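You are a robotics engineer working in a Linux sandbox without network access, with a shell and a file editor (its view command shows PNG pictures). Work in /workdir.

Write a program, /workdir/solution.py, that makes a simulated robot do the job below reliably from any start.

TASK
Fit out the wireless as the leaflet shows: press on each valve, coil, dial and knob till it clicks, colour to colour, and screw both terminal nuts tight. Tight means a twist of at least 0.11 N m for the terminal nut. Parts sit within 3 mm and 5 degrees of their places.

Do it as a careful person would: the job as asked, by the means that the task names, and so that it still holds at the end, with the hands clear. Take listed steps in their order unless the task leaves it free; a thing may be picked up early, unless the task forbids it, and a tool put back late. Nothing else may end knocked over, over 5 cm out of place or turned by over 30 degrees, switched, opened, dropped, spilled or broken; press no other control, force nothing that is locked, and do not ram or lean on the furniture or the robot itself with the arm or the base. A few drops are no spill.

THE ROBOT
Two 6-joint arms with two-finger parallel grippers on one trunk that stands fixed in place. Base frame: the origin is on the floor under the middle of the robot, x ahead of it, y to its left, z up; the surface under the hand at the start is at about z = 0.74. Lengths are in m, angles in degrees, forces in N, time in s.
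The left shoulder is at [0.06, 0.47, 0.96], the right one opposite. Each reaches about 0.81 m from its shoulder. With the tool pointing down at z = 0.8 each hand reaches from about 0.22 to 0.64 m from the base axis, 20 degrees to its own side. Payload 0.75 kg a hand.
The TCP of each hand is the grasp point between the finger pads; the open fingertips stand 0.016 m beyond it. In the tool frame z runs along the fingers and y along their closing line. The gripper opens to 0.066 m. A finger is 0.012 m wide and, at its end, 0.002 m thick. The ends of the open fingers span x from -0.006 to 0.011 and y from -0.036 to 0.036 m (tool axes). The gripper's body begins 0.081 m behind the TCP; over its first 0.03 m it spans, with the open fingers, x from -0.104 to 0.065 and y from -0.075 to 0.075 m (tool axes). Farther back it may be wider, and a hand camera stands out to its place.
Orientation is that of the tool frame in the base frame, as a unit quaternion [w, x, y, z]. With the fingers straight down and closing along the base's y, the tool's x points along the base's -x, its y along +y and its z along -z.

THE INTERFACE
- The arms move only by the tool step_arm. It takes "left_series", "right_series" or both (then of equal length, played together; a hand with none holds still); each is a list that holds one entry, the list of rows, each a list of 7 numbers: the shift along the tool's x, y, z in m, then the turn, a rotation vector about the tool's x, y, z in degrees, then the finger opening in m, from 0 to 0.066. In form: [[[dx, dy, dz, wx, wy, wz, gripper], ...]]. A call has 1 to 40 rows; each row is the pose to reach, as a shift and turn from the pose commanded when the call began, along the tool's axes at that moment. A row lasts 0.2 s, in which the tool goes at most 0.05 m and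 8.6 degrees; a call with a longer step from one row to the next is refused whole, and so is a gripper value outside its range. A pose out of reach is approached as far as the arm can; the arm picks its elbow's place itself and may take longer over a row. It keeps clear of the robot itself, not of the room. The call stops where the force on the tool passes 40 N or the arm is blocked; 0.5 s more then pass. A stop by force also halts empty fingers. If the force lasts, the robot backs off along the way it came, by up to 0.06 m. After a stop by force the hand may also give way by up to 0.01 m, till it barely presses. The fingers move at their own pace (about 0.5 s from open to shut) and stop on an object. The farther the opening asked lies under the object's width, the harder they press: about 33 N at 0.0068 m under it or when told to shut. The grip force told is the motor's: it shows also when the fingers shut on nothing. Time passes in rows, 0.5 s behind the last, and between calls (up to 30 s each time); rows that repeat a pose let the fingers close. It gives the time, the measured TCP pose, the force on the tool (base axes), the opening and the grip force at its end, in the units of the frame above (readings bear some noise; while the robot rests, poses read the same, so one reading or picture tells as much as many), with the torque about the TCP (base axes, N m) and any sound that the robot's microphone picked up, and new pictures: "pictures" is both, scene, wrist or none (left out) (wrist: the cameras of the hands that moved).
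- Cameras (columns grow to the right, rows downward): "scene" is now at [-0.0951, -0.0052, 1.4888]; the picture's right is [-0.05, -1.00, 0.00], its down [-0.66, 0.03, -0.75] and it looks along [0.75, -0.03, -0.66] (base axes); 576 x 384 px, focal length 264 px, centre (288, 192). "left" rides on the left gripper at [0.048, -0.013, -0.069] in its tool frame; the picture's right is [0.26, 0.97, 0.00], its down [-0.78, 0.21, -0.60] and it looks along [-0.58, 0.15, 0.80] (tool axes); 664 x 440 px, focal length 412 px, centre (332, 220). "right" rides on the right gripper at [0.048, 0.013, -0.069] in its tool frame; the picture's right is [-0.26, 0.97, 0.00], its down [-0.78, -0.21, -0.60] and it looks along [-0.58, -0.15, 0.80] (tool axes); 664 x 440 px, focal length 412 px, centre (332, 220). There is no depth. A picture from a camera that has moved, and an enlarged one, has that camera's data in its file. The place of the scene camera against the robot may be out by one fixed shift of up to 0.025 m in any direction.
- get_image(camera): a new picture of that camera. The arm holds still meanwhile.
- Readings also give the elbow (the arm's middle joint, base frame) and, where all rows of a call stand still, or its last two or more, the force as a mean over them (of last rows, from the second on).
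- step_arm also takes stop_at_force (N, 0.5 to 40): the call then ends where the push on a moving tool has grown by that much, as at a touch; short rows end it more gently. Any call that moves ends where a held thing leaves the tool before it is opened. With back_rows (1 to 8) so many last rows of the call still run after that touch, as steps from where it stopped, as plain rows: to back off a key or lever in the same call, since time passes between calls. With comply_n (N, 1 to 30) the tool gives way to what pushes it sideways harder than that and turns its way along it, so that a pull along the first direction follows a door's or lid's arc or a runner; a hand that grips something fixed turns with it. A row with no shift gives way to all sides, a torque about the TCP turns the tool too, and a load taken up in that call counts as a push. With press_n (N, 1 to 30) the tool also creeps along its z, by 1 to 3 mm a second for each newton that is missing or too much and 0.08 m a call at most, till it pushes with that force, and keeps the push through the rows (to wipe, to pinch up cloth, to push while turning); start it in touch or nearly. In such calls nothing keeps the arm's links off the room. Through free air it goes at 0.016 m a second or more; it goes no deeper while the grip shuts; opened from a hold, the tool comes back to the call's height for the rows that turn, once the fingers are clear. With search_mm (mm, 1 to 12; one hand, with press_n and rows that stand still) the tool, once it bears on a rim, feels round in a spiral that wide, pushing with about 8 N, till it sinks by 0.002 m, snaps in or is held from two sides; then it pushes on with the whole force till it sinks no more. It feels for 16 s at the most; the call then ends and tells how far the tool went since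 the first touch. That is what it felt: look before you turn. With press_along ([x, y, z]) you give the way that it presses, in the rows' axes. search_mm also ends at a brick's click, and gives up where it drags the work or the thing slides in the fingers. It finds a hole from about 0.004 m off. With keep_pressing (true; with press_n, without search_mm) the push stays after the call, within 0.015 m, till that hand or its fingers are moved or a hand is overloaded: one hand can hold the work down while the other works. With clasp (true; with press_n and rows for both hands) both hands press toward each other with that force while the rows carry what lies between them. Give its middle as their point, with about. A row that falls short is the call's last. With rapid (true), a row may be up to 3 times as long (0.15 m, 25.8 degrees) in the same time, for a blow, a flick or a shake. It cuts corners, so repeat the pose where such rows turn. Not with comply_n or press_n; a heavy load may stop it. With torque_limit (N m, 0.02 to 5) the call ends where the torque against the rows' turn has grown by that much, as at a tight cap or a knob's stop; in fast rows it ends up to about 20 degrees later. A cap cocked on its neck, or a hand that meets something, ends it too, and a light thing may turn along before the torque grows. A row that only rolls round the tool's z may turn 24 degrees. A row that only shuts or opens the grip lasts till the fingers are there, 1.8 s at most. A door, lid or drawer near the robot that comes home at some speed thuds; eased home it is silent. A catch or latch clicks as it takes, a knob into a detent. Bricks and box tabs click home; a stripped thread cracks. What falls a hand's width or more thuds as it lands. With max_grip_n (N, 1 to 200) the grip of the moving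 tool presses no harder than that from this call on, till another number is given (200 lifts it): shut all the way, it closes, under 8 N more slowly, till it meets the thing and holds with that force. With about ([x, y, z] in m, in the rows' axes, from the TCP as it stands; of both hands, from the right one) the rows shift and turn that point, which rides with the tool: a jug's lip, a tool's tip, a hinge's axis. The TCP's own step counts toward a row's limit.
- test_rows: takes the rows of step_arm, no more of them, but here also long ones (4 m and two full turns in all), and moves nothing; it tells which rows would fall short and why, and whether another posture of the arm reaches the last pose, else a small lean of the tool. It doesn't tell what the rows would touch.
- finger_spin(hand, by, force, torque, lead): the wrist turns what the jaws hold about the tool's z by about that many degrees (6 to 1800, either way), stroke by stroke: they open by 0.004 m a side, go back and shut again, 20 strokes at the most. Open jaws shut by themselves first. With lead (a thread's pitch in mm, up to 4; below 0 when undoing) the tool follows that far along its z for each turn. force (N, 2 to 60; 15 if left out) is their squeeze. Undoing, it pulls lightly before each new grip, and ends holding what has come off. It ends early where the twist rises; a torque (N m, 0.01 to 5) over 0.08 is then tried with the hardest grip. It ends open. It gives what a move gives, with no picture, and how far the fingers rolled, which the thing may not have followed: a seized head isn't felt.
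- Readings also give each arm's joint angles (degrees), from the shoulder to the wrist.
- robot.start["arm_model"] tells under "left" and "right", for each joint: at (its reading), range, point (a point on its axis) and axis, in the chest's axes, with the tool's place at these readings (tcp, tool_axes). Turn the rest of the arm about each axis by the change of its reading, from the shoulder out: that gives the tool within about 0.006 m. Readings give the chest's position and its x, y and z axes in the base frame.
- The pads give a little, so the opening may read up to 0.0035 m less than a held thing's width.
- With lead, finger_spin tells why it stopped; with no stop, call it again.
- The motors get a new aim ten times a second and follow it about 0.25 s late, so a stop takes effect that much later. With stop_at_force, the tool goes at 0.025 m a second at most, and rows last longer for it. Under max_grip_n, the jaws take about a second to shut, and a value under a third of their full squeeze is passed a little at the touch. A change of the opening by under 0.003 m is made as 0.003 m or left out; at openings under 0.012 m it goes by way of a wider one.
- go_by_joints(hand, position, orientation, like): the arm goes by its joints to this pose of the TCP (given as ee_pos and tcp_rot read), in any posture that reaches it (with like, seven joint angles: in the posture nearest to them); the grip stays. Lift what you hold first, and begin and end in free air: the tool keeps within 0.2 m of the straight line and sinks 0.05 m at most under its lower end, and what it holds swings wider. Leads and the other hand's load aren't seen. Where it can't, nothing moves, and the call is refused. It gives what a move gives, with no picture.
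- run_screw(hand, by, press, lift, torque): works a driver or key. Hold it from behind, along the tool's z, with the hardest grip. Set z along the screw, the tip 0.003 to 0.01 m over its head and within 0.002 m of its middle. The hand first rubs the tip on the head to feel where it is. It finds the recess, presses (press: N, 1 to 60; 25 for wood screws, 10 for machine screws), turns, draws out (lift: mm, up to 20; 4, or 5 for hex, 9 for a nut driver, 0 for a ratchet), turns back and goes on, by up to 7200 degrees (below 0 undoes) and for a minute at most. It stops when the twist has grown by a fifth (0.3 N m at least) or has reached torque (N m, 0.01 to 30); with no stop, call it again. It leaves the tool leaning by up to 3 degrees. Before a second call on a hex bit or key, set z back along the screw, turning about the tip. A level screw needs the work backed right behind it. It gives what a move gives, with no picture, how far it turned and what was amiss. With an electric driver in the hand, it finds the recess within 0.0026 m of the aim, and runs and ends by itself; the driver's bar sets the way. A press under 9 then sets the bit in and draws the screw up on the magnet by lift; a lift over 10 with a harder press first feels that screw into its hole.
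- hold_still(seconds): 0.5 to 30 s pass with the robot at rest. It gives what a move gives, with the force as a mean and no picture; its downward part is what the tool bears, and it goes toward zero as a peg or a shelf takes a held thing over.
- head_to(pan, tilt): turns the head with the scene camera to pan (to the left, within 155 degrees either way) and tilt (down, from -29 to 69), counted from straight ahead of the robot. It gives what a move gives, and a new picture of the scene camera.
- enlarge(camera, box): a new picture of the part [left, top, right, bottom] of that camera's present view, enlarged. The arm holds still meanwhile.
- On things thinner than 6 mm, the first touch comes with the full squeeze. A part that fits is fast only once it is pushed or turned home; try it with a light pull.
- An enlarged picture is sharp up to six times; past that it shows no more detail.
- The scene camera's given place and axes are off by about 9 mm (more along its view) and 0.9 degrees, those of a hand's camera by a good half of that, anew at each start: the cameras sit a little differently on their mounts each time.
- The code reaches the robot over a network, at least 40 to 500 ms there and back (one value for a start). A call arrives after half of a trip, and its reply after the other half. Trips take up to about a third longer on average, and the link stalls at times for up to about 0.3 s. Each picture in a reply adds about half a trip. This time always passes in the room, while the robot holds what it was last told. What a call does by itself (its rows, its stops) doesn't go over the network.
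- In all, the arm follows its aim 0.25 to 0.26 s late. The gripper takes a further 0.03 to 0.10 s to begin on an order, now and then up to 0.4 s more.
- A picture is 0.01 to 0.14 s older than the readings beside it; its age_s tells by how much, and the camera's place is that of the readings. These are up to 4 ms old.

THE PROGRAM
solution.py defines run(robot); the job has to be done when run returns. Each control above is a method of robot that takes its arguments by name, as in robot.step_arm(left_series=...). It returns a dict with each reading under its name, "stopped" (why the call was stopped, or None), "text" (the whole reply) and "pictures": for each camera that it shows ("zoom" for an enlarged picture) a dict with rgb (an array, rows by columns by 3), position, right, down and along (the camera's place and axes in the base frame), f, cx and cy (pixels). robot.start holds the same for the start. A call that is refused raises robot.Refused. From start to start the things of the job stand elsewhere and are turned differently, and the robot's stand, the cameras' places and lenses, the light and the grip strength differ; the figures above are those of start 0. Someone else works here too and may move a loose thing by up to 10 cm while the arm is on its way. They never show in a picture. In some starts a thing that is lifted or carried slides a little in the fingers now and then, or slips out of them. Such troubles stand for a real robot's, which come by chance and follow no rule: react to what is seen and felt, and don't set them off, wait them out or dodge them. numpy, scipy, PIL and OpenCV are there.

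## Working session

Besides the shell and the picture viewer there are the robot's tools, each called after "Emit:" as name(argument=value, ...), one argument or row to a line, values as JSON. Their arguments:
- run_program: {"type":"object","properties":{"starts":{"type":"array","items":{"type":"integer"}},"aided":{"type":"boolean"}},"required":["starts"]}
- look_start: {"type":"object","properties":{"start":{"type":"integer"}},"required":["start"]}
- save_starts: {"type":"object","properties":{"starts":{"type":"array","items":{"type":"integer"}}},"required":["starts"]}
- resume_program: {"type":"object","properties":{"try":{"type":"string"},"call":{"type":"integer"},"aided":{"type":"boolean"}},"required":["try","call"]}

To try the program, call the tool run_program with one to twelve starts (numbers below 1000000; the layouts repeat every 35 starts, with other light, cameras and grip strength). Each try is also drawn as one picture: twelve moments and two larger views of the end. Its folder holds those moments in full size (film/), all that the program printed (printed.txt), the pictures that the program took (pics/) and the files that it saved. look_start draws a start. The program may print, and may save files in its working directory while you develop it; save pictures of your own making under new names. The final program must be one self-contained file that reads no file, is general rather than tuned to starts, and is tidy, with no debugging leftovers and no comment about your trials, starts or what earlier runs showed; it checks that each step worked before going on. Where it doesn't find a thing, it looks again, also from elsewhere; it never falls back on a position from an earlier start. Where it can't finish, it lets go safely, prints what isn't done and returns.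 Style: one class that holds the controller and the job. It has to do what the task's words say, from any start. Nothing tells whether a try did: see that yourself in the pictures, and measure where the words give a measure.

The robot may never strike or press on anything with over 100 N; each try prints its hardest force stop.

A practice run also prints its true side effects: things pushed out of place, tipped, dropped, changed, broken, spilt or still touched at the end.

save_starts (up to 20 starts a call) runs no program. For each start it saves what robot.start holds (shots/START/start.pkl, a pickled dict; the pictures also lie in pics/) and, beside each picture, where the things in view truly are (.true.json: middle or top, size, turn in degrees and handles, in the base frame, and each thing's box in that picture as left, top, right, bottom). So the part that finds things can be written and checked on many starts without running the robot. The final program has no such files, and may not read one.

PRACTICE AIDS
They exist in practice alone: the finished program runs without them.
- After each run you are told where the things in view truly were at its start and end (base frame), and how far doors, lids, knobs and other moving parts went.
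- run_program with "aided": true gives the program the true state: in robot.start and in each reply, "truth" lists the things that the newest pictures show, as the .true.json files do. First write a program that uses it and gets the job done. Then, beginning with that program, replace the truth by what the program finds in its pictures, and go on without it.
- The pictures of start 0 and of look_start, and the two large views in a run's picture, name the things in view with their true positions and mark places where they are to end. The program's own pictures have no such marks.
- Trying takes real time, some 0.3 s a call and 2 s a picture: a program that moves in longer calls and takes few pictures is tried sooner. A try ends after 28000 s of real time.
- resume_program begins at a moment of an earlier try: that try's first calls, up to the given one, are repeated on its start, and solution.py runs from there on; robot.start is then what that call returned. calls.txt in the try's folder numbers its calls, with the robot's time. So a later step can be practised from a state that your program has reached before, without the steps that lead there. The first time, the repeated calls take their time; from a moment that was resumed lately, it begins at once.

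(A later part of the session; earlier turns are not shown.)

```bash
cd /workdir; ls; wc -l src/*.py; cat solution.py
```

```text
D.pkl
FS.pkl
H33.pkl
H35.pkl
LAB.pkl
M.pkl
M10.pkl
S.pkl
S10.pkl
V.pkl
__pycache__
ba.py
ba2.py
build.sh
c1.py
core.py
dev.py
dev2.py
devsol.py
drop.py
dv.py
e1.py
ed.py
eq.py
f1.py
f2.py
f3.py
f4.py
fc.py
fd.py
fe.py
fp.py
fs.py
fu.py
fv.py
fw.py
fx.py
g1.py
g2.py
g3.py
g4.py
g5.py
g6.py
g7.py
geo.py
hb.py
hf.py
hs.py
hv.py
jump.py
k1.py
k2.py
k3.py
k4.py
k5.py
k6.py
k7.py
kin.py
lay.py
lb.py
le.py
lg.py
looks.pkl
lv.py
mont.py
n1.py
nuts.py
o1.txt
o2.txt
off.py
p1.py
p2.py
pics
ps.py
q1.py
q10.py
q2.py
q3.py
q4.py
q5.py
q6.py
q7.py
q8.py
q9.py
r1.py
r2.py
rm.py
rr.sh
runs
safe_034.py
sh.py
shapes.py
shots
sight.py
sl.py
sol.py
solution.py
src
src_029
src_030
src_035
src_036
src_039
src_040
src_041
st.py
start0
sv.py
t1.py
t10.py
t11.py
t12.py
t13.py
t14.py
t15.py
t2.py
t3.py
t4.py
t5.py
t6.py
t7.py
t7b.py
t8.py
t9.py
tidy1.py
tidy2.py
tidy3.py
tl.py
tr.sh
u1.py
u2.py
u3.py
u4.py
u5.py
v
vis.py
w1.py
w2.py
w3.py
w4.py
w5.py
w6.py
xp.py
  196 src/a_arm.py
  156 src/b_vis.py
  379 src/c_shapes.py
  264 src/d_motion.py
  219 src/e_sight.py
  122 src/f_find.py
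  143 src/g_plan.py
  367 src/h_job.py
    4 src/z_run.py
 1850 total
def run(robot):
    s=robot.start
    print([s['left_'+k] for k in ('ee_pos','joint angles','ft_force','wrist_torque','gripper_width')],s['stopped'],s.get('heard'),[k for k in s if 'reach' in k])
```

```bash
cd /workdir; cat src/a_arm.py src/b_vis.py src/c_shapes.py
```

```text
"""Fits out the valve wireless in the leaflet's order: nuts, knobs, dials, coils, valves.

Everything is found by fitting outlines to the edges in the pictures. A Kalman filter keeps track of the
arms' joint errors, the hand cameras, the wireless and the part in the hand. Lengths are in metres and
angles in radians, but outlines, pillars and places on the wireless are drawn in millimetres.
"""
from collections import namedtuple
from functools import partial
from itertools import combinations

import cv2
import numpy as np
from scipy.optimize import linear_sum_assignment
from scipy.spatial.distance import cdist
from scipy.spatial.transform import Rotation

# ---------------------------------------------------------------- the arms

TABLE = 0.74
UP = np.array([0.0, 0.0, 1.0])
SIDE = {"left": 1, "right": -1}
OTHER = {"left": "right", "right": "left"}
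SHOULDER = {hand: np.array([0.06, 0.47 * side, 0.96]) for hand, side in SIDE.items()}
UPPER_ARM, FOREARM, HAND = np.array([0.05955, 0.0, 0.3]), 0.3, 0.19974
LOCKED, STRAIGHTEST, LOWEST = np.radians([15, 25, 68.7])
JOINT_ENDS = np.radians([[-170, -100, 0, -172, -100, -172], [170, 80, 170, 172, 122, 172]])
STIFFNESS = np.degrees([2.5, 3.1, 2.8, 0.7, 1.15, np.inf])
SAG = np.radians([0.0, 0.4, 1.9, 0.0, 0.0, 0.0])
LEVEL_MOVES = np.array([[1, 0, 0], [0, 1, 0], [0, 0, 1], [0, 0, 0], [0, -1, -1], [0, 0, 0.0]])
ROLL = np.eye(6)[5]
WIDEST = 0.066


def turn(axis, angle):
    c, s = np.cos(angle), np.sin(angle)
    i, j = (axis + 1) % 3, (axis + 2) % 3
    R = np.eye(3)
    R[i, i] = R[j, j] = c
    R[j, i], R[i, j] = s, -s
    return R


def exp(v):
    return cv2.Rodrigues(np.array(v, float))[0]


def log(R):
    return Rotation.from_matrix(R).as_rotvec()


def azimuth(v):
    return np.arctan2(v[1], v[0])


def half_turns_off(angle):
    """The angle less the nearest whole number of half turns."""
    return (angle + np.pi / 2) % np.pi - np.pi / 2


def tool_axes(heading, lean):
    """A tool frame that points down, leaning by lean towards heading, with the camera below."""
    return turn(2, heading) @ turn(1, np.pi - lean)


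def way_up(R):
    """The way up along the pads of a tool with these axes."""
    return UP - R[2, 1] * R[:, 1]


def forward(hand, q):
    """TCP position, tool axes and the 6 x 6 Jacobian at joint angles q."""
    p, R, axes, points = SHOULDER[hand], np.eye(3), [], []
    links = (None, UPPER_ARM, FOREARM * UP, None, None, HAND * UP)
    for axis, angle, link in zip((2, 1, 1, 2, 1, 2), q, links):
        R = R @ turn(axis, angle)
        axes.append(R[:, axis])
        points.append(p)
        if link is not None:
            p = p + R @ link
    return p, R, np.r_[np.cross(axes, p - np.array(points)).T, np.transpose(axes)]


def carried(lever):
    """Maps a shift and turn at one point to the shift and turn that they bring about at lever from it."""
    M = np.eye(6)
    M[:3, 3:] = np.cross(np.eye(3), lever).T
    return M


def stretch(hand, p, R):
    """How far the wrist is from the shoulder at a tool pose."""
    return np.linalg.norm(p - HAND * R[:, 2] - SHOULDER[hand])


def joint_step(A, miss, q, damping):
    """The least-squares step of the joints that leaves the elbow bent."""
    N, pull = A.T @ A + damping * np.eye(A.shape[1]), A.T @ miss
    if q[2] + np.linalg.solve(N, pull)[2] < STRAIGHTEST:
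        N[2, 2] += 1e3
        pull[2] += 1e3 * (STRAIGHTEST - q[2])
    step = np.linalg.solve(N, pull)
    return step / max(1.0, np.abs(step).max() / 0.2)


def seed(hand, p, R):
    """Closed-form joint angles for a tool pose, with the elbow up and the forearm rolled as little as may be."""
    w = p - HAND * R[:, 2] - SHOULDER[hand]
    a, b, crook = np.linalg.norm(UPPER_ARM), FOREARM, np.arctan2(UPPER_ARM[0], UPPER_ARM[2])
    bend = np.arccos(np.clip((w @ w - a * a - b * b) / (2 * a * b), -1, 0.98))
    raised = np.arctan2(np.hypot(w[0], w[1]), w[2]) - np.arctan2(b * np.sin(bend), a + b * np.cos(bend))
    M = (turn(2, azimuth(w)) @ turn(1, raised + bend)).T @ R
    side = 1.0 if M[0, 2] >= 0 else -1.0
    roll = azimuth(side * M[:, 2]) * min(1.0, np.hypot(M[0, 2], M[1, 2]) / 0.1)
    pitch = side * np.arccos(np.clip(M[2, 2], -1, 1))
    M = (turn(2, roll) @ turn(1, pitch)).T @ M
    return np.array([azimuth(w), raised - crook, bend + crook, roll, pitch, azimuth(M[:, 0])])


def inverse(hand, p, R, tip=np.zeros(3), firm=1.0, near=None):
    """Joint angles that put the point tip of the tool at p and turn the tool to R.

    firm weighs the heading about the vertical, which a round part leaves nearly free.
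    """
    q = seed(hand, p - R @ tip, R) if near is None else near.copy()
    forearm_roll, up = q[3], R.T @ UP
    for _ in range(30):
        at, axes, J = forward(hand, q)
        J = carried(axes @ tip) @ J
        level = np.cross(axes @ up, UP)
        spin = log(R @ (exp(level) @ axes).T)[2]
        weights = np.array([1, 1, 1, 0.1, 0.1, 0.03 * firm, 0.001])
        A = np.r_[J, [np.eye(6)[3]]] * weights[:, None]
        miss = np.r_[p - at - axes @ tip, level[:2], spin, forearm_roll - q[3]] * weights
        step = joint_step(A, miss, q, 1e-7)
        q += step
        if np.abs(step).max() < 1e-5:
            break
    return q


def shifted(hand, q, p):
    """The posture q with its TCP brought to p by waist, shoulder and elbow, while the tool keeps its lean."""
    for _ in range(12):
        at, _, J = forward(hand, q)
        if np.linalg.norm(p - at) < 2e-5:
            break
        q = q + LEVEL_MOVES @ joint_step(J[:3] @ LEVEL_MOVES, p - at, q, 1e-4)
    return q


def between(hand, q0, q1, step):
    """Postures along a straight line of the TCP from q0 to q1, at most step apart."""
    (p0, R0, _), (p1, R1, _) = forward(hand, q0), forward(hand, q1)
    swing = max(np.linalg.norm(log(R1 @ R0.T)), np.abs(q1 - q0).max() * 0.7)
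    n = int(max(1, np.ceil(np.linalg.norm(p1 - p0) / step), np.ceil(swing / (3.2 * step))))
    return [shifted(hand, q0 + k * (q1 - q0), p0 + k * (p1 - p0)) for k in np.arange(1, n + 1) / n]


def sag(hand, q):
    """How far the arm's weight draws each joint from where it is told to be."""
    return -SAG * forward(hand, q)[2][2]


def friction(hand, q):
    """By how much each joint's aim has to lead it before it moves, backward and forward."""
    reach = np.linalg.norm((forward(hand, q)[0] - SHOULDER[hand])[:2])
    return np.radians([[-0.2, -1.94 * reach, -0.48, -0.15, -0.24, -0.12], [0.2, reach, 0.42, 0.15, 0.24, 0.12]])


def leading(hand, last, aim, path):
    """The aims that draw the joints along a path from the posture last, each leading its joint by the friction."""
    lead, aims = aim - last, []
    for q in path:
        low, high = friction(hand, q)
        lead = np.clip(np.clip(lead, low, high) + (q - last) * (high - low) / np.radians(0.12), low, high)
        aims.append(q + lead)
        last = q
    return aims


def lattice(xs, ys, zs):
    return np.array(np.meshgrid(xs, ys, zs)).reshape(3, -1).T


def hand_points(hand, opening):
    """Points on the skin of the hand, in the tool frame."""
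    finger = [lattice(np.linspace(-1.5 - 0.37 * d, 8.3 + 0.2 * d, 3), [0.1 * d, min(2 + 0.44 * d, 36)], [16 - d])
              for d in (0, 8, 17, 27, 38, 50, 64, 80)]
    finger = np.vstack(finger) + [0, opening * 500, 0]
    rail = lattice([-35, -13, 9, 30], np.linspace(-76, 76, 9), [-81, -112])
    camera = lattice([45, 65], -SIDE[hand] * np.array([5, 24]), [-70, -92])
    bracket = lattice([-104, -70], [-25, 0, 25], [-81, -125])
    wrist = lattice([-36, 0, 36], [-36, 0, 36], [-140, -170, -200, -235])
    return np.vstack([finger, finger * [1, -1, 1], rail, camera, bracket, wrist]) / 1000


# ---------------------------------------------------------------- fitting outlines to pictures

View = namedtuple("View", "rgb t R f c fields")
Fit = namedtuple("Fit", "t R shift weight agree count")
MOUNT = {hand: (np.array([0.0478, -0.0129 * side, -0.0693]),
                np.array([[0.2558 * side, -0.7758, -0.5767],
                          [0.9667, 0.2055 * side, 0.1524 * side],
                          [0.0, -0.5965, 0.8026]]))
         for hand, side in SIDE.items()}
WIDE, NARROW = (12, 8, 5, 4, 4), (5, 4, 4)
LIGHT, DARK, ANY = (0.33, 0.33, 0.33), (-0.33, -0.33, -0.33), (0, 0, 0)


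def view_of(picture, t=None, R=None):
    if t is None:
        t, R = np.array(picture["position"]), np.transpose([picture["right"], picture["down"], picture["along"]])
    U, _, V = np.linalg.svd(R)
    rgb = cv2.GaussianBlur(np.asarray(picture["rgb"], np.float32), (0, 0), 0.8)
    return View(rgb, t, U @ V, picture["f"], np.array([picture["cx"], picture["cy"]]) - 0.5, {})


def project(view, points):
    seen = (points - view.t) @ view.R
    return view.c + view.f * seen[..., :2] / np.maximum(seen[..., 2:], 1e-3)


def inside(view, pixels, margin=0):
    return ((pixels > 3 - margin) & (pixels < np.array(view.rgb.shape[1::-1]) - 4 + margin)).all(-1)


def sample(view, pixels):
    x, y = np.float32(pixels).reshape(-1, pixels.shape[-2], 2).transpose(2, 0, 1)
    colours = cv2.remap(view.rgb, x, y, cv2.INTER_LINEAR, borderMode=cv2.BORDER_REPLICATE)
    return colours.reshape(*pixels.shape[:-1], 3)


def blinded(view, hulls):
    """The view without what lies behind each of these clouds of points."""
    rgb = view.rgb.copy()
    for points in hulls:
        points = points[(points - view.t) @ view.R[:, 2] > 0.01]
        if len(points) > 2:
            cv2.fillConvexPoly(rgb, cv2.convexHull(np.int32(project(view, points))), (np.nan,) * 3)
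    return view._replace(rgb=rgb, fields={})


def spread(mm, degrees):
    """The covariance of a shift and a turn."""
    return np.diag(np.r_[np.ones(3) * mm / 1000, np.ones(3) * np.radians(degrees)] ** 2)


def edges_in(view, outline, t, R, margin=0):
    """Points, pixels, inward normals and colours of the outline of a thing at t, R, as far as the view shows it."""
    table = outline((view.t - t) @ R * 1000)
    points = t + table[:, :3] @ R.T / 1000
    pixels = project(view, points)
    along, inward = (project(view, points + table[:, k:k + 3] @ R.T * 1e-4) - pixels for k in (3, 6))
    normals = along[:, ::-1] * [-1, 1] / (np.linalg.norm(along, axis=1)[:, None] + 1e-12)
    normals *= np.sign((normals * inward).sum(1))[:, None]
    seen = inside(view, pixels, margin)
    if not margin:
        seen[seen] = np.isfinite(view.rgb[pixels[seen, 1].astype(int), pixels[seen, 0].astype(int), 0])
    return points[seen], pixels[seen], normals[seen], table[seen, 9:]


def leverage(view, points, pixels, normals, t):
    """How far each edge point goes along its normal as the thing shifts, and as it turns about t."""
    push = np.transpose([((project(view, points + e * 1e-5) - pixels) * normals).sum(1) for e in np.eye(3)]) * 1e5
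    return np.c_[push, np.cross(points - t, push)]


def slope_field(view, colour, cell):
    """The ways in which a colour rises across the picture, at every cell-th pixel and within a blank border."""
    if (colour, cell) not in view.fields:
        level = cv2.GaussianBlur(view.rgb @ np.float32(colour if any(colour) else LIGHT), (0, 0), cell * 0.7)
        slopes = np.nan_to_num(np.stack(np.gradient(level[::cell, ::cell], axis=(1, 0)), 2))
        slopes /= np.linalg.norm(slopes, axis=2)[..., None] + 5
        view.fields[colour, cell] = np.pad(slopes, [(100, 100), (100, 100), (0, 0)])
    return view.fields[colour, cell]


def vote(view, outline, t, R, doubt, reach, trials=np.zeros((1, 6))):
    """Slide the outline over the picture by up to reach pixels; gives the most votes, and their shift and turn."""
    cell = int(max(2, np.ceil(reach / 24)))
    r, best = int(np.ceil(reach / cell)), (0.0, np.zeros(6))
    for x in trials:
        points, pixels, normals, colours = edges_in(view, outline, t + x[:3], exp(x[3:]) @ R, r * cell)
        votes = np.zeros((2 * r + 1, 2 * r + 1), np.float32)
        corners = np.round(pixels / cell).astype(int) + 100 - r
        for (u, v), normal, colour in zip(corners, np.float32(normals), map(tuple, colours)):
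            match = slope_field(view, colour, cell)[v:v + 2 * r + 1, u:u + 2 * r + 1] @ normal
            match = np.maximum(match, 0 if any(colour) else -match)
            votes += match * match * match
        if votes.max() > best[0]:
            slide = np.array(np.unravel_index(votes.argmax(), votes.shape)[::-1]) - r
            J = leverage(view, points, pixels, normals, t + x[:3]) / cell
            best = votes.max(), x + np.linalg.solve(J.T @ J + np.linalg.inv(doubt), J.T @ (normals @ slide))
    return best


def colour_steps(view, pixels, normals, colours, span):
    """Offsets and weights of the steps in colour within span pixels to either side of each edge point."""
    k = np.arange(-span - 2, span + 3)
    profile = sample(view, pixels[:, None] + k[:, None] * normals[:, None])
    change = np.nan_to_num(profile[:, 2:] - profile[:, :-2]) / 2
    slope = np.where(colours.any(1)[:, None], (change * colours[:, None]).sum(2), np.linalg.norm(change, axis=2) / 2)
    a, b, c = slope[:, :-2], slope[:, 1:-1], slope[:, 2:]
    peak = (b > a) & (b >= c) & (b > 1.5)
    offsets = k[2:-2] + np.where(peak, 0.5 * (a - c) / np.minimum(a - 2 * b + c, -1e-6), 0)
    return offsets, peak * b**2 / (b**2 + 25) * (b / np.maximum(b.max(1, keepdims=True), 1e-3)) ** 2


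def align(sights, t0, R0, doubt, start=np.zeros(6), spans=WIDE):
    """Fit a thing's pose to its edges in (view, outline) pairs; doubt is the covariance of its shift and turn."""
    x, firm = start, np.linalg.inv(doubt)
    for span in spans:
        t, R, found = t0 + x[:3], exp(x[3:]) @ R0, []
        for view, outline in sights:
            points, pixels, normals, colours = edges_in(view, outline, t, R)
            if len(points):
                steps = colour_steps(view, pixels, normals, colours, span)
                found.append((leverage(view, points, pixels, normals, t), *steps))
        if not found:
            return Fit(t0, R0, np.zeros(6), np.zeros((6, 6)), 0.0, 0)
        J, offsets, weights = map(np.concatenate, zip(*found))
        step = np.zeros(6)
        for width in np.geomspace(span / 2, max(span / 6, 0.9), 8):
            share = weights * np.exp(-0.5 * ((offsets - (J @ step)[:, None]) / width) ** 2)
            total = share.sum(1)
            w = total / (total + 0.15)
            weight = J.T @ (J * w[:, None]) / width**2
            pull = J.T @ (w * (share * offsets).sum(1) / (total + 1e-9)) / width**2
            step = np.linalg.solve(weight + firm, pull - firm @ x)
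        x = x + step
    return Fit(t0 + x[:3], exp(x[3:]) @ R0, x, weight, w.mean(), len(w))


def locate(view, outline, t, R, doubt, least):
    """Fit a thing's pose from as far off as its doubt allows; gives None unless that many of its points fit."""
    points, pixels, normals, _ = edges_in(view, outline, t, R)
    if len(points) < least:
        return None
    J = leverage(view, points, pixels, normals, t)
    blur = np.sqrt(((J @ doubt) * J).sum(1).mean())
< truncated lines 341-448 >
... eye, ANY, 30, np.pi / 2),
             far_arc(AXIS, 1.6, 28.2, eye, ANY, 24), far_arc(AXIS, 23.4, 16.2, eye, ANY, 14, 1.0)]
    return unhidden(np.vstack(edges), eye, [(0, 0, 15, 3, 22)])


def valve_outline(colour, eye):
    edges = [flanks(AXIS, 14.85, 3, 14.85, 28, eye, colour, 14), flanks(AXIS, 7.5, 47, 7.5, 64, eye, DARK, 8),
             flanks(AXIS, 14.45, 38, 19.05, 56, eye, ANY, 8)]
    if eye[2] > 8:
        edges.append(near_arc(AXIS, 1.7, 14.75, eye, colour, 20))
    if eye[2] > 38:
        edges += [far_arc(AXIS, 29.9, 14.8, eye, colour, 16, 1.3), near_arc(AXIS, 29.9, 14.8, eye, ANY, 14, 1.2)]
    return unhidden(np.vstack(edges), eye, [(0, 0, 6.8, 44, 70), (0, 0, 2.5, 30, 44)])


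def coil_outline(colour, radius, eye):
    """A wound disc across x, upright on a dark block."""
    swing, middle = turn(1, np.pi / 2), np.array([0, 0, 16.6 + radius])
    seen = (eye - middle) @ swing
    if abs(seen[2]) > 12:
        near, r = np.sign(seen[2]), radius - 0.35
        disc = [far_arc(AXIS, near * 8.5, r, seen, colour, 24, 1.4),
                near_arc(AXIS, -near * 8.5, r, seen, colour, 24, 1.4),
                arc(AXIS, near * 9.95, 9.65, -np.array(colour), 16)]
    else:
        disc = [near_arc(AXIS, s * 10, radius - 2, seen, colour, 16, 1.0) for s in (1, -1)]
        for s, rim in zip((1, -1), disc):
            rim[:, 6:9] = 0, 0, -s
    disc = moved(np.vstack(disc + [flanks(AXIS, radius, -7, radius, 7, seen, colour, 6)]), middle, swing)
    corners = np.array([[1, 1, 1], [-1, 1, 1], [-1, -1, 1], [1, -1, 1]]) * [9.7, 17.9, 0.4]
    sides = list(zip(corners, np.roll(corners, -1, 0)))
    front = [(eye - a) @ np.cross(b - a, UP) > 0 for a, b in sides]
    block = [line(a, b, UP, ANY, 8) for (a, b), shown in zip(sides, front) if shown]
    block += [line(a + UP, a + 12 * UP, -a * [1, 1, 0], ANY, 6)
              for k, a in enumerate(corners) if front[k] != front[k - 1]]
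    return np.vstack([disc[disc[:, 2] > 19], *block])


def drum(r, foot, top, eye, colour, n):
    """The bounds of an upright cylinder, seen from any side."""
    ends = [(far_arc if faces else near_arc)(AXIS, z, r, eye, colour, n, 1.4)
            for z, faces in ((foot, eye[2] < foot), (top, eye[2] > top))]
    table = np.vstack(ends + [flanks(AXIS, r, foot, r, top, eye, colour, int((top - foot) / 3))])
    table[:, 6:9] = ([0, 0, (foot + top) / 2] - table[:, :3]) / r
    return table


def turned_outline(drums, cap, eye):
    """A part of drums (radius, foot, top) with a hole below and a cap (radius, colour) on top, seen from any side."""
    top = drums[-1][2]
    edges = [drum(*sizes, eye, ANY, int(10 + sizes[0] / 2)) for sizes in drums]
    if eye[2] < -0.2 * np.linalg.norm(eye):
        edges.append(arc(AXIS, 0, 3.1, HOLE, 18))
    if eye[2] > 0.2 * np.linalg.norm(eye):
        edges.append(arc(AXIS, top, *cap, 18))
    return unhidden(np.vstack(edges), eye, [(0, 0, r - 0.8, foot + 0.4, top - 0.4) for r, foot, top in drums])


def lying_valve_outline(colour, eye):
    glass = [flanks(AXIS, 13.9, 38, 18.7, 56, eye, ANY, 9), flanks(AXIS, 19.1, 60, 17.4, 72, eye, ANY, 5)]
    return np.vstack([drum(14.55, 0.3, 29, eye, colour, 16), *glass])


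def lying_coil_outline(colour, radius, eye):
    """A wound disc across y, beside a dark block."""
    middle, swing = np.array([0, 0, 16.6 + radius]), turn(0, np.pi / 2)
    seen = (eye - middle) @ swing
    holes = [arc(AXIS, z, 9.65, -np.array(colour), 16) for z in (10, -10) if seen[2] / z > 3]
    disc = np.vstack([drum(radius - 0.2, -9, 9, seen, colour, 22), *holes])
    corners = lattice([-17.9, 17.9], [-9.7, 9.7], [0.3, 16.6])
    block = []
    for a, b in combinations(corners, 2):
        faces = [(eye - a)[k] * (a - corners.mean(0))[k] > 0 for k in range(3) if a[k] == b[k]]
        if len(faces) == 2 and faces[0] != faces[1] and a[2] + b[2] < 30:
            block.append(line(a, b, (corners.mean(0) - a) / 10, ANY, 10))
    return np.vstack([moved(disc, middle, swing), *block])


def moved(table, t, R):
    """An outline that is turned and shifted."""
    return np.c_[t + table[:, :3] @ R.T, table[:, 3:6] @ R.T, table[:, 6:9] @ R.T, table[:, 9:]]


def finger_outline(opening, eye):
    finger = np.vstack([line([8.2, 0.1, 16.1], [-0.2, -0.2, 15.6], [0, 1, 0], DARK, 8),
                        line([-2.2, 0.0, 13.6], [-18.1, 4.3, -29.4], [0, 1, 0], DARK, 16),
                        line([8.65, 2.0, 14.2], [15.25, 16.5, -18.8], [-1, 0, 0], DARK, 16)])
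    finger[:, 1] += opening * 500
    return np.vstack([finger, finger * [1, -1, 1, 1, -1, 1, 1, -1, 1, 1, 1, 1]])


def finger_hulls(opening):
    wedge = [[-2.5, -0.8, 16.5], [9.5, -0.8, 17], [9.5, 2.5, 17], [-29, 6, -55], [16.5, 18, -20], [-29, 42, -55]]
    root = [[16.5, 18, -20], [17.5, 30, -27], [17.5, 50, -35], [10, 50, -50], [-29, 6, -55], [-29, 50, -55]]
    return [(np.array(corners) + [0, opening * 500, 0]) * [1, s, 1] / 1000
            for corners in (wedge, root) for s in (1, -1)]


Kind = namedtuple("Kind", [
    "name",
    "outline",
    "pillars",  # its body, each pillar as (y, radius, top)
    "ring",  # the (radius, height) at which its colour is judged
    "tint",  # how much lighter, redder and bluer that ring is than the table
    "grip",  # the height at which it is held
    "width",  # its width there
    "meets",  # how high over the panel it stands as it meets its place
    "home",  # how high it stands when it is home
    "flat",  # whether it has to be taken by its faces
    "tall",  # whether it sinks into a socket
    "fall",  # for a fallen part, how it is to be gripped and turned up
], defaults=[False, False, None])
Fall = namedtuple("Fall", "pinch axis swings tip rise yields")
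Part = namedtuple("Part", "kind t R")
Place = namedtuple("Place", "kind at")


def coil_kind(name, colour, r, tint):
    pillars = tuple((y, 11, 16 + 2 * r) for y in np.linspace(10 - r, r - 10, 4))
    return Kind(name, partial(coil_outline, colour, r), pillars, (6, 16 + 1.63 * r), tint,
                grip=0.02 + r / 1000, width=0.019, meets=0.012, home=0.0, flat=True)


def valve_kind(name, colour, tint):
    return Kind(name, partial(valve_outline, colour), ((0, 19.5, 88),), (15, 14), tint,
                grip=0.06, width=0.036, meets=0.011, home=0.0, tall=True)


NUT = Kind("terminal nut", nut_outline, ((0, 13, 16),), (12.5, 11), (-0.68, 0.21, -0.72),
           grip=0.0125, width=0.025, meets=0.017, home=0.004)
KNOB = Kind("knob", knob_outline, ((0, 13, 19),), (10.3, 19), (0.48, -0.14, 0.23),
            grip=0.013, width=0.025, meets=0.0135, home=0.0005)
DIAL = Kind("dial", dial_outline, ((0, 17, 24), (0, 28.5, 5)), (16.5, 14), (-1.25, 0.33, -0.26),
            grip=0.017, width=0.032, meets=0.0135, home=0.0005)
COILS = {PURPLE: coil_kind("purple coil", PURPLE, 22, (-0.35, 0.17, 0.79)),
         ORANGE: coil_kind("orange coil", ORANGE, 29, (-0.38, 0.38, -0.58))}
VALVES = {RED: valve_kind("red valve", RED, (-0.85, 0.89, -0.36)),
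          YELLOW: valve_kind("yellow valve", YELLOW, (-0.42, 0.05, -0.98)),
          GREEN: valve_kind("green valve", GREEN, (-0.78, -0.62, 0.04)),
          BLUE: valve_kind("blue valve", BLUE, (-0.6, -0.46, 1.0))}
LEAFLET = ([Place(NUT, at) for at in POSTS],
           [Place(KNOB, at) for at in KNOB_SPINDLES],
           [Place(DIAL, at) for at in DIAL_SPINDLES],
           [Place(kind, PATCHES[colour]) for colour, kind in COILS.items()],
           [Place(kind, SOCKETS[colour]) for colour, kind in VALVES.items()])
PLACES = [place for step in LEAFLET for place in step]
UPRIGHT = {place.kind.name: place.kind for place in PLACES}


def fallen(kind, outline, drums, middle, width, tilt, after, grip, swing, tint=None, yields=True):
    """The kind that a part becomes as it rests on its drums at a tilt, to be turned from there to the tilt after.

    Its frame is on the ground under the height middle of its axis, with y towards its top. It is gripped at the
    height grip, and the hand may swing round it by so many degrees; if it yields, it turns to fit the fingers.
    """
    def level(z, tilt):
        return max((z - end) * np.cos(tilt) + r * np.sin(tilt) for r, *ends in drums for end in ends)

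    tilt, after = np.radians([tilt, after])
    R = turn(0, -tilt)
    t = level(middle, tilt) * UP - middle * R[:, 2]
    ends = [(t + z * R[:, 2], r) for r, *ends in drums for z in ends]
    top = max(centre[2] + r * np.sin(tilt) for centre, r in ends)
    pinch, swings = (t + grip * R[:, 2]) / 1000, tuple(np.radians(np.arange(-swing, swing + 1, 12)))
    return kind._replace(
        outline=lambda eye: moved(outline((eye - t) @ R), t, R),
        pillars=tuple((centre[1], max(r, width / 2 * kind.flat), top) for centre, r in ends),
        ring=(width / 4, level(middle, tilt) + 3), tint=tint or (kind.tint[0] / 2, kind.tint[1], kind.tint[2] + 0.12),
        grip=pinch[2], width=width / 1000, flat=tilt < 3, tall=False,
        fall=Fall(tuple(pinch), tuple(UP if kind.flat else R[:, 2]), swings, tilt - after,
                  level(grip, after) / 1000, yields))


def turned_falls(kind, drums, cap, width, *rests):
    """The fallen kinds of a turned part, one for each way in which it may rest."""
    outline = partial(turned_outline, drums, cap)
    return [fallen(kind, outline, drums, np.mean(drums[-1][1:]), width, *rest) for rest in rests]


def valve_falls(colour):
    """The fallen kinds of a valve, which only ever lies on its side."""
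    drums = [(14.85, 0, 30), (18.3, 58, 70)]
    return [fallen(VALVES[colour], partial(lying_valve_outline, colour), drums, 15, 36, 87, 0, 60, 36)]


def coil_falls(colour, r, tilt):
    """The fallen kinds of a coil: flat on its side, and at a tilt on its edge."""
    def on_edge(eye):
        return moved(flat(eye @ turn(2, np.pi / 2)), 0, turn(2, np.pi / 2))

    flat, hub = partial(lying_coil_outline, colour, r), 16.6 + r
    return [fallen(COILS[colour], flat, [(10, 8, hub)], hub, 2 * r, 90, 0, hub, 36, yields=False),
            fallen(COILS[colour], on_edge, [(17.9, 0, 17), (r, hub)], hub, 19, tilt, 0, hub, 48)]


FALLS = {NUT: turned_falls(NUT, [(8.7, 0, 4.5), (12.7, 7, 16)], (3.1, HOLE), 25,
                           (180, 100, 9, 180), (90, 18, 11.5, 12, NUT.tint), (59, 10, 11.5, 12, NUT.tint)),
         KNOB: turned_falls(KNOB, [(12.5, 0, 19)], (7.9, BRASS), 25, (180, 100, 7, 180), (87, 15, 9.5, 12)),
         DIAL: turned_falls(DIAL, [(28.2, 0, 2), (16.4, 4, 24)], (10.4, BRASS), 56,
                            (180, 122, 1, 180, (-0.25, 0.1, 0.18)), (118, 35, 1, 12)),
         COILS[PURPLE]: coil_falls(PURPLE, 22, 84),
         COILS[ORANGE]: coil_falls(ORANGE, 29, 75),
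         **{kind: valve_falls(colour) for colour, kind in VALVES.items()}}


def gape(kind):
    """How far the fingers open to take a part; a fallen coil may lie askew between them."""
    return WIDEST if kind.fall and UPRIGHT[kind.name].flat else min(WIDEST, kind.width + 0.016)


def body_of(kind):
    """Points round a part, in its own frame."""
    ring = np.array([turn(2, a)[:, 0] for a in np.arange(8) * np.pi / 4]) * 1.08
    return np.vstack([[0, y, z] + r * ring for y, r, top in kind.pillars for z in (0, top)]) / 1000


def hull_of(part):
    """Points round a part, in the base frame."""
    return part.t + body_of(part.kind) @ part.R.T


def likeness(view, kind, feet, table):
    """How well the colours fit a part of that kind that stands at each of these points."""
    (r, z), towards = kind.ring, azimuth((view.t - feet).T)[:, None] + [-0.9, -0.45, 0, 0.45, 0.9]
    ring = feet[:, None] + np.stack([r * np.cos(towards), r * np.sin(towards), z + 0 * towards], 2) / 1000
    pixels = project(view, ring)
    tint = np.log((sample(view, pixels) + 12) / (table + 12)) @ np.transpose([LIGHT, (1, -1, 0), (-0.5, -0.5, 1)])
    match = np.exp(-0.5 * (((tint - kind.tint) / [0.5 if kind.fall else 0.33, 0.17, 0.25]) ** 2).sum(2))
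    return (np.nan_to_num(match) * inside(view, pixels)).mean(1)


def settle(view, part, mm, degrees):
    """Fit a resting part from a guess that is so far out; gives how well it fits and the part, if it is in view."""
    kind, t, R = part
    whole = len(kind.outline((view.t - t) @ R * 1000))
    doubt = spread([mm, mm, 2], [0.4, 0.4, min(degrees, 15) if kind.flat else 0.01])
    turns = np.radians(np.arange(-degrees, degrees + 1, 15 if degrees > 15 else 5)) if kind.flat else [0]
    reach = min(96, 2.5 * mm / 1000 * view.f / np.linalg.norm(t - view.t))
    _, start = vote(view, kind.outline, t, R, doubt, reach, np.outer(turns, ROLL))
    fit = align([(view, kind.outline)], t, R, doubt, start, (5, 4, 3, 3))
    return (fit.agree, Part(kind, fit.t, turn(2, azimuth(fit.R[:, 0])))) if fit.count > 0.55 * whole else None


def fits_round(view, kind, t):
    """The fits of a part that rests near a point, turned any way."""
    headings = np.arange(6) * np.pi / 3 if kind.fall and kind.flat else [-np.pi / 2]
    guesses = (Part(kind, t, turn(2, heading)) for heading in headings)
    return filter(None, (settle(view, guess, 8, 30 if kind.fall else 90) for guess in guesses))


def spot(view, kinds, feet, least=0.63):
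    """The parts of these kinds that seem to rest at any of these points, each with its score."""
    colours = sample(view, project(view, feet[feet[:, 2] == feet[:, 2].min()][::40]))
    if np.isnan(colours).all():
        return []
    table, found = np.nanmedian(colours, axis=0), []
    for kind in kinds:
        match = np.concatenate([likeness(view, kind, chunk, table) for chunk in np.array_split(feet, 4)])
        for _ in range(25):
            t = feet[match.argmax()]
            if match.max() < 0.35:
                break
            match[np.linalg.norm(feet - t, axis=1) < 0.02] = 0
            for agree, part in fits_round(view, kind, t):
                if agree > least and (alike := likeness(view, kind, part.t[None], table)[0]) > 0.2:
                    found.append((agree + 0.15 * alike, part))
    return found


def best_spotted(views, kinds, near):
    """The part of these kinds that (view, ground) pairs bear out best, favouring what is near a point; or None."""
    guesses = [guess for view, feet in views if len(feet) > 50 for guess in spot(view, kinds, feet, 0.56)]
    if near[2] < TABLE + 0.01:
        guesses += [guess for view, _ in views for kind in kinds
                    for guess in fits_round(view, kind, near) if guess[0] > 0.62]
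    scored = [(0.48, None)]
    for _, guess in sorted(guesses, key=lambda guess: -guess[0]):
        if len(scored) < 30 and not any(part.kind is guess.kind and np.linalg.norm(guess.t - part.t) < 0.008
                                        and guess.R[:, 0] @ part.R[:, 0] > 0.99 for _, part in scored[1:]):
            seen = sorted(agree for agree, _ in filter(None, (settle(view, guess, 4, 5) for view, _ in views)))[-4:]
            scored.append(((sum(seen) + 0.4) / (len(seen) + 1) - 0.3 * np.linalg.norm((guess.t - near)[:2]), guess))
    return max(scored, key=lambda pair: pair[0])[1]
```

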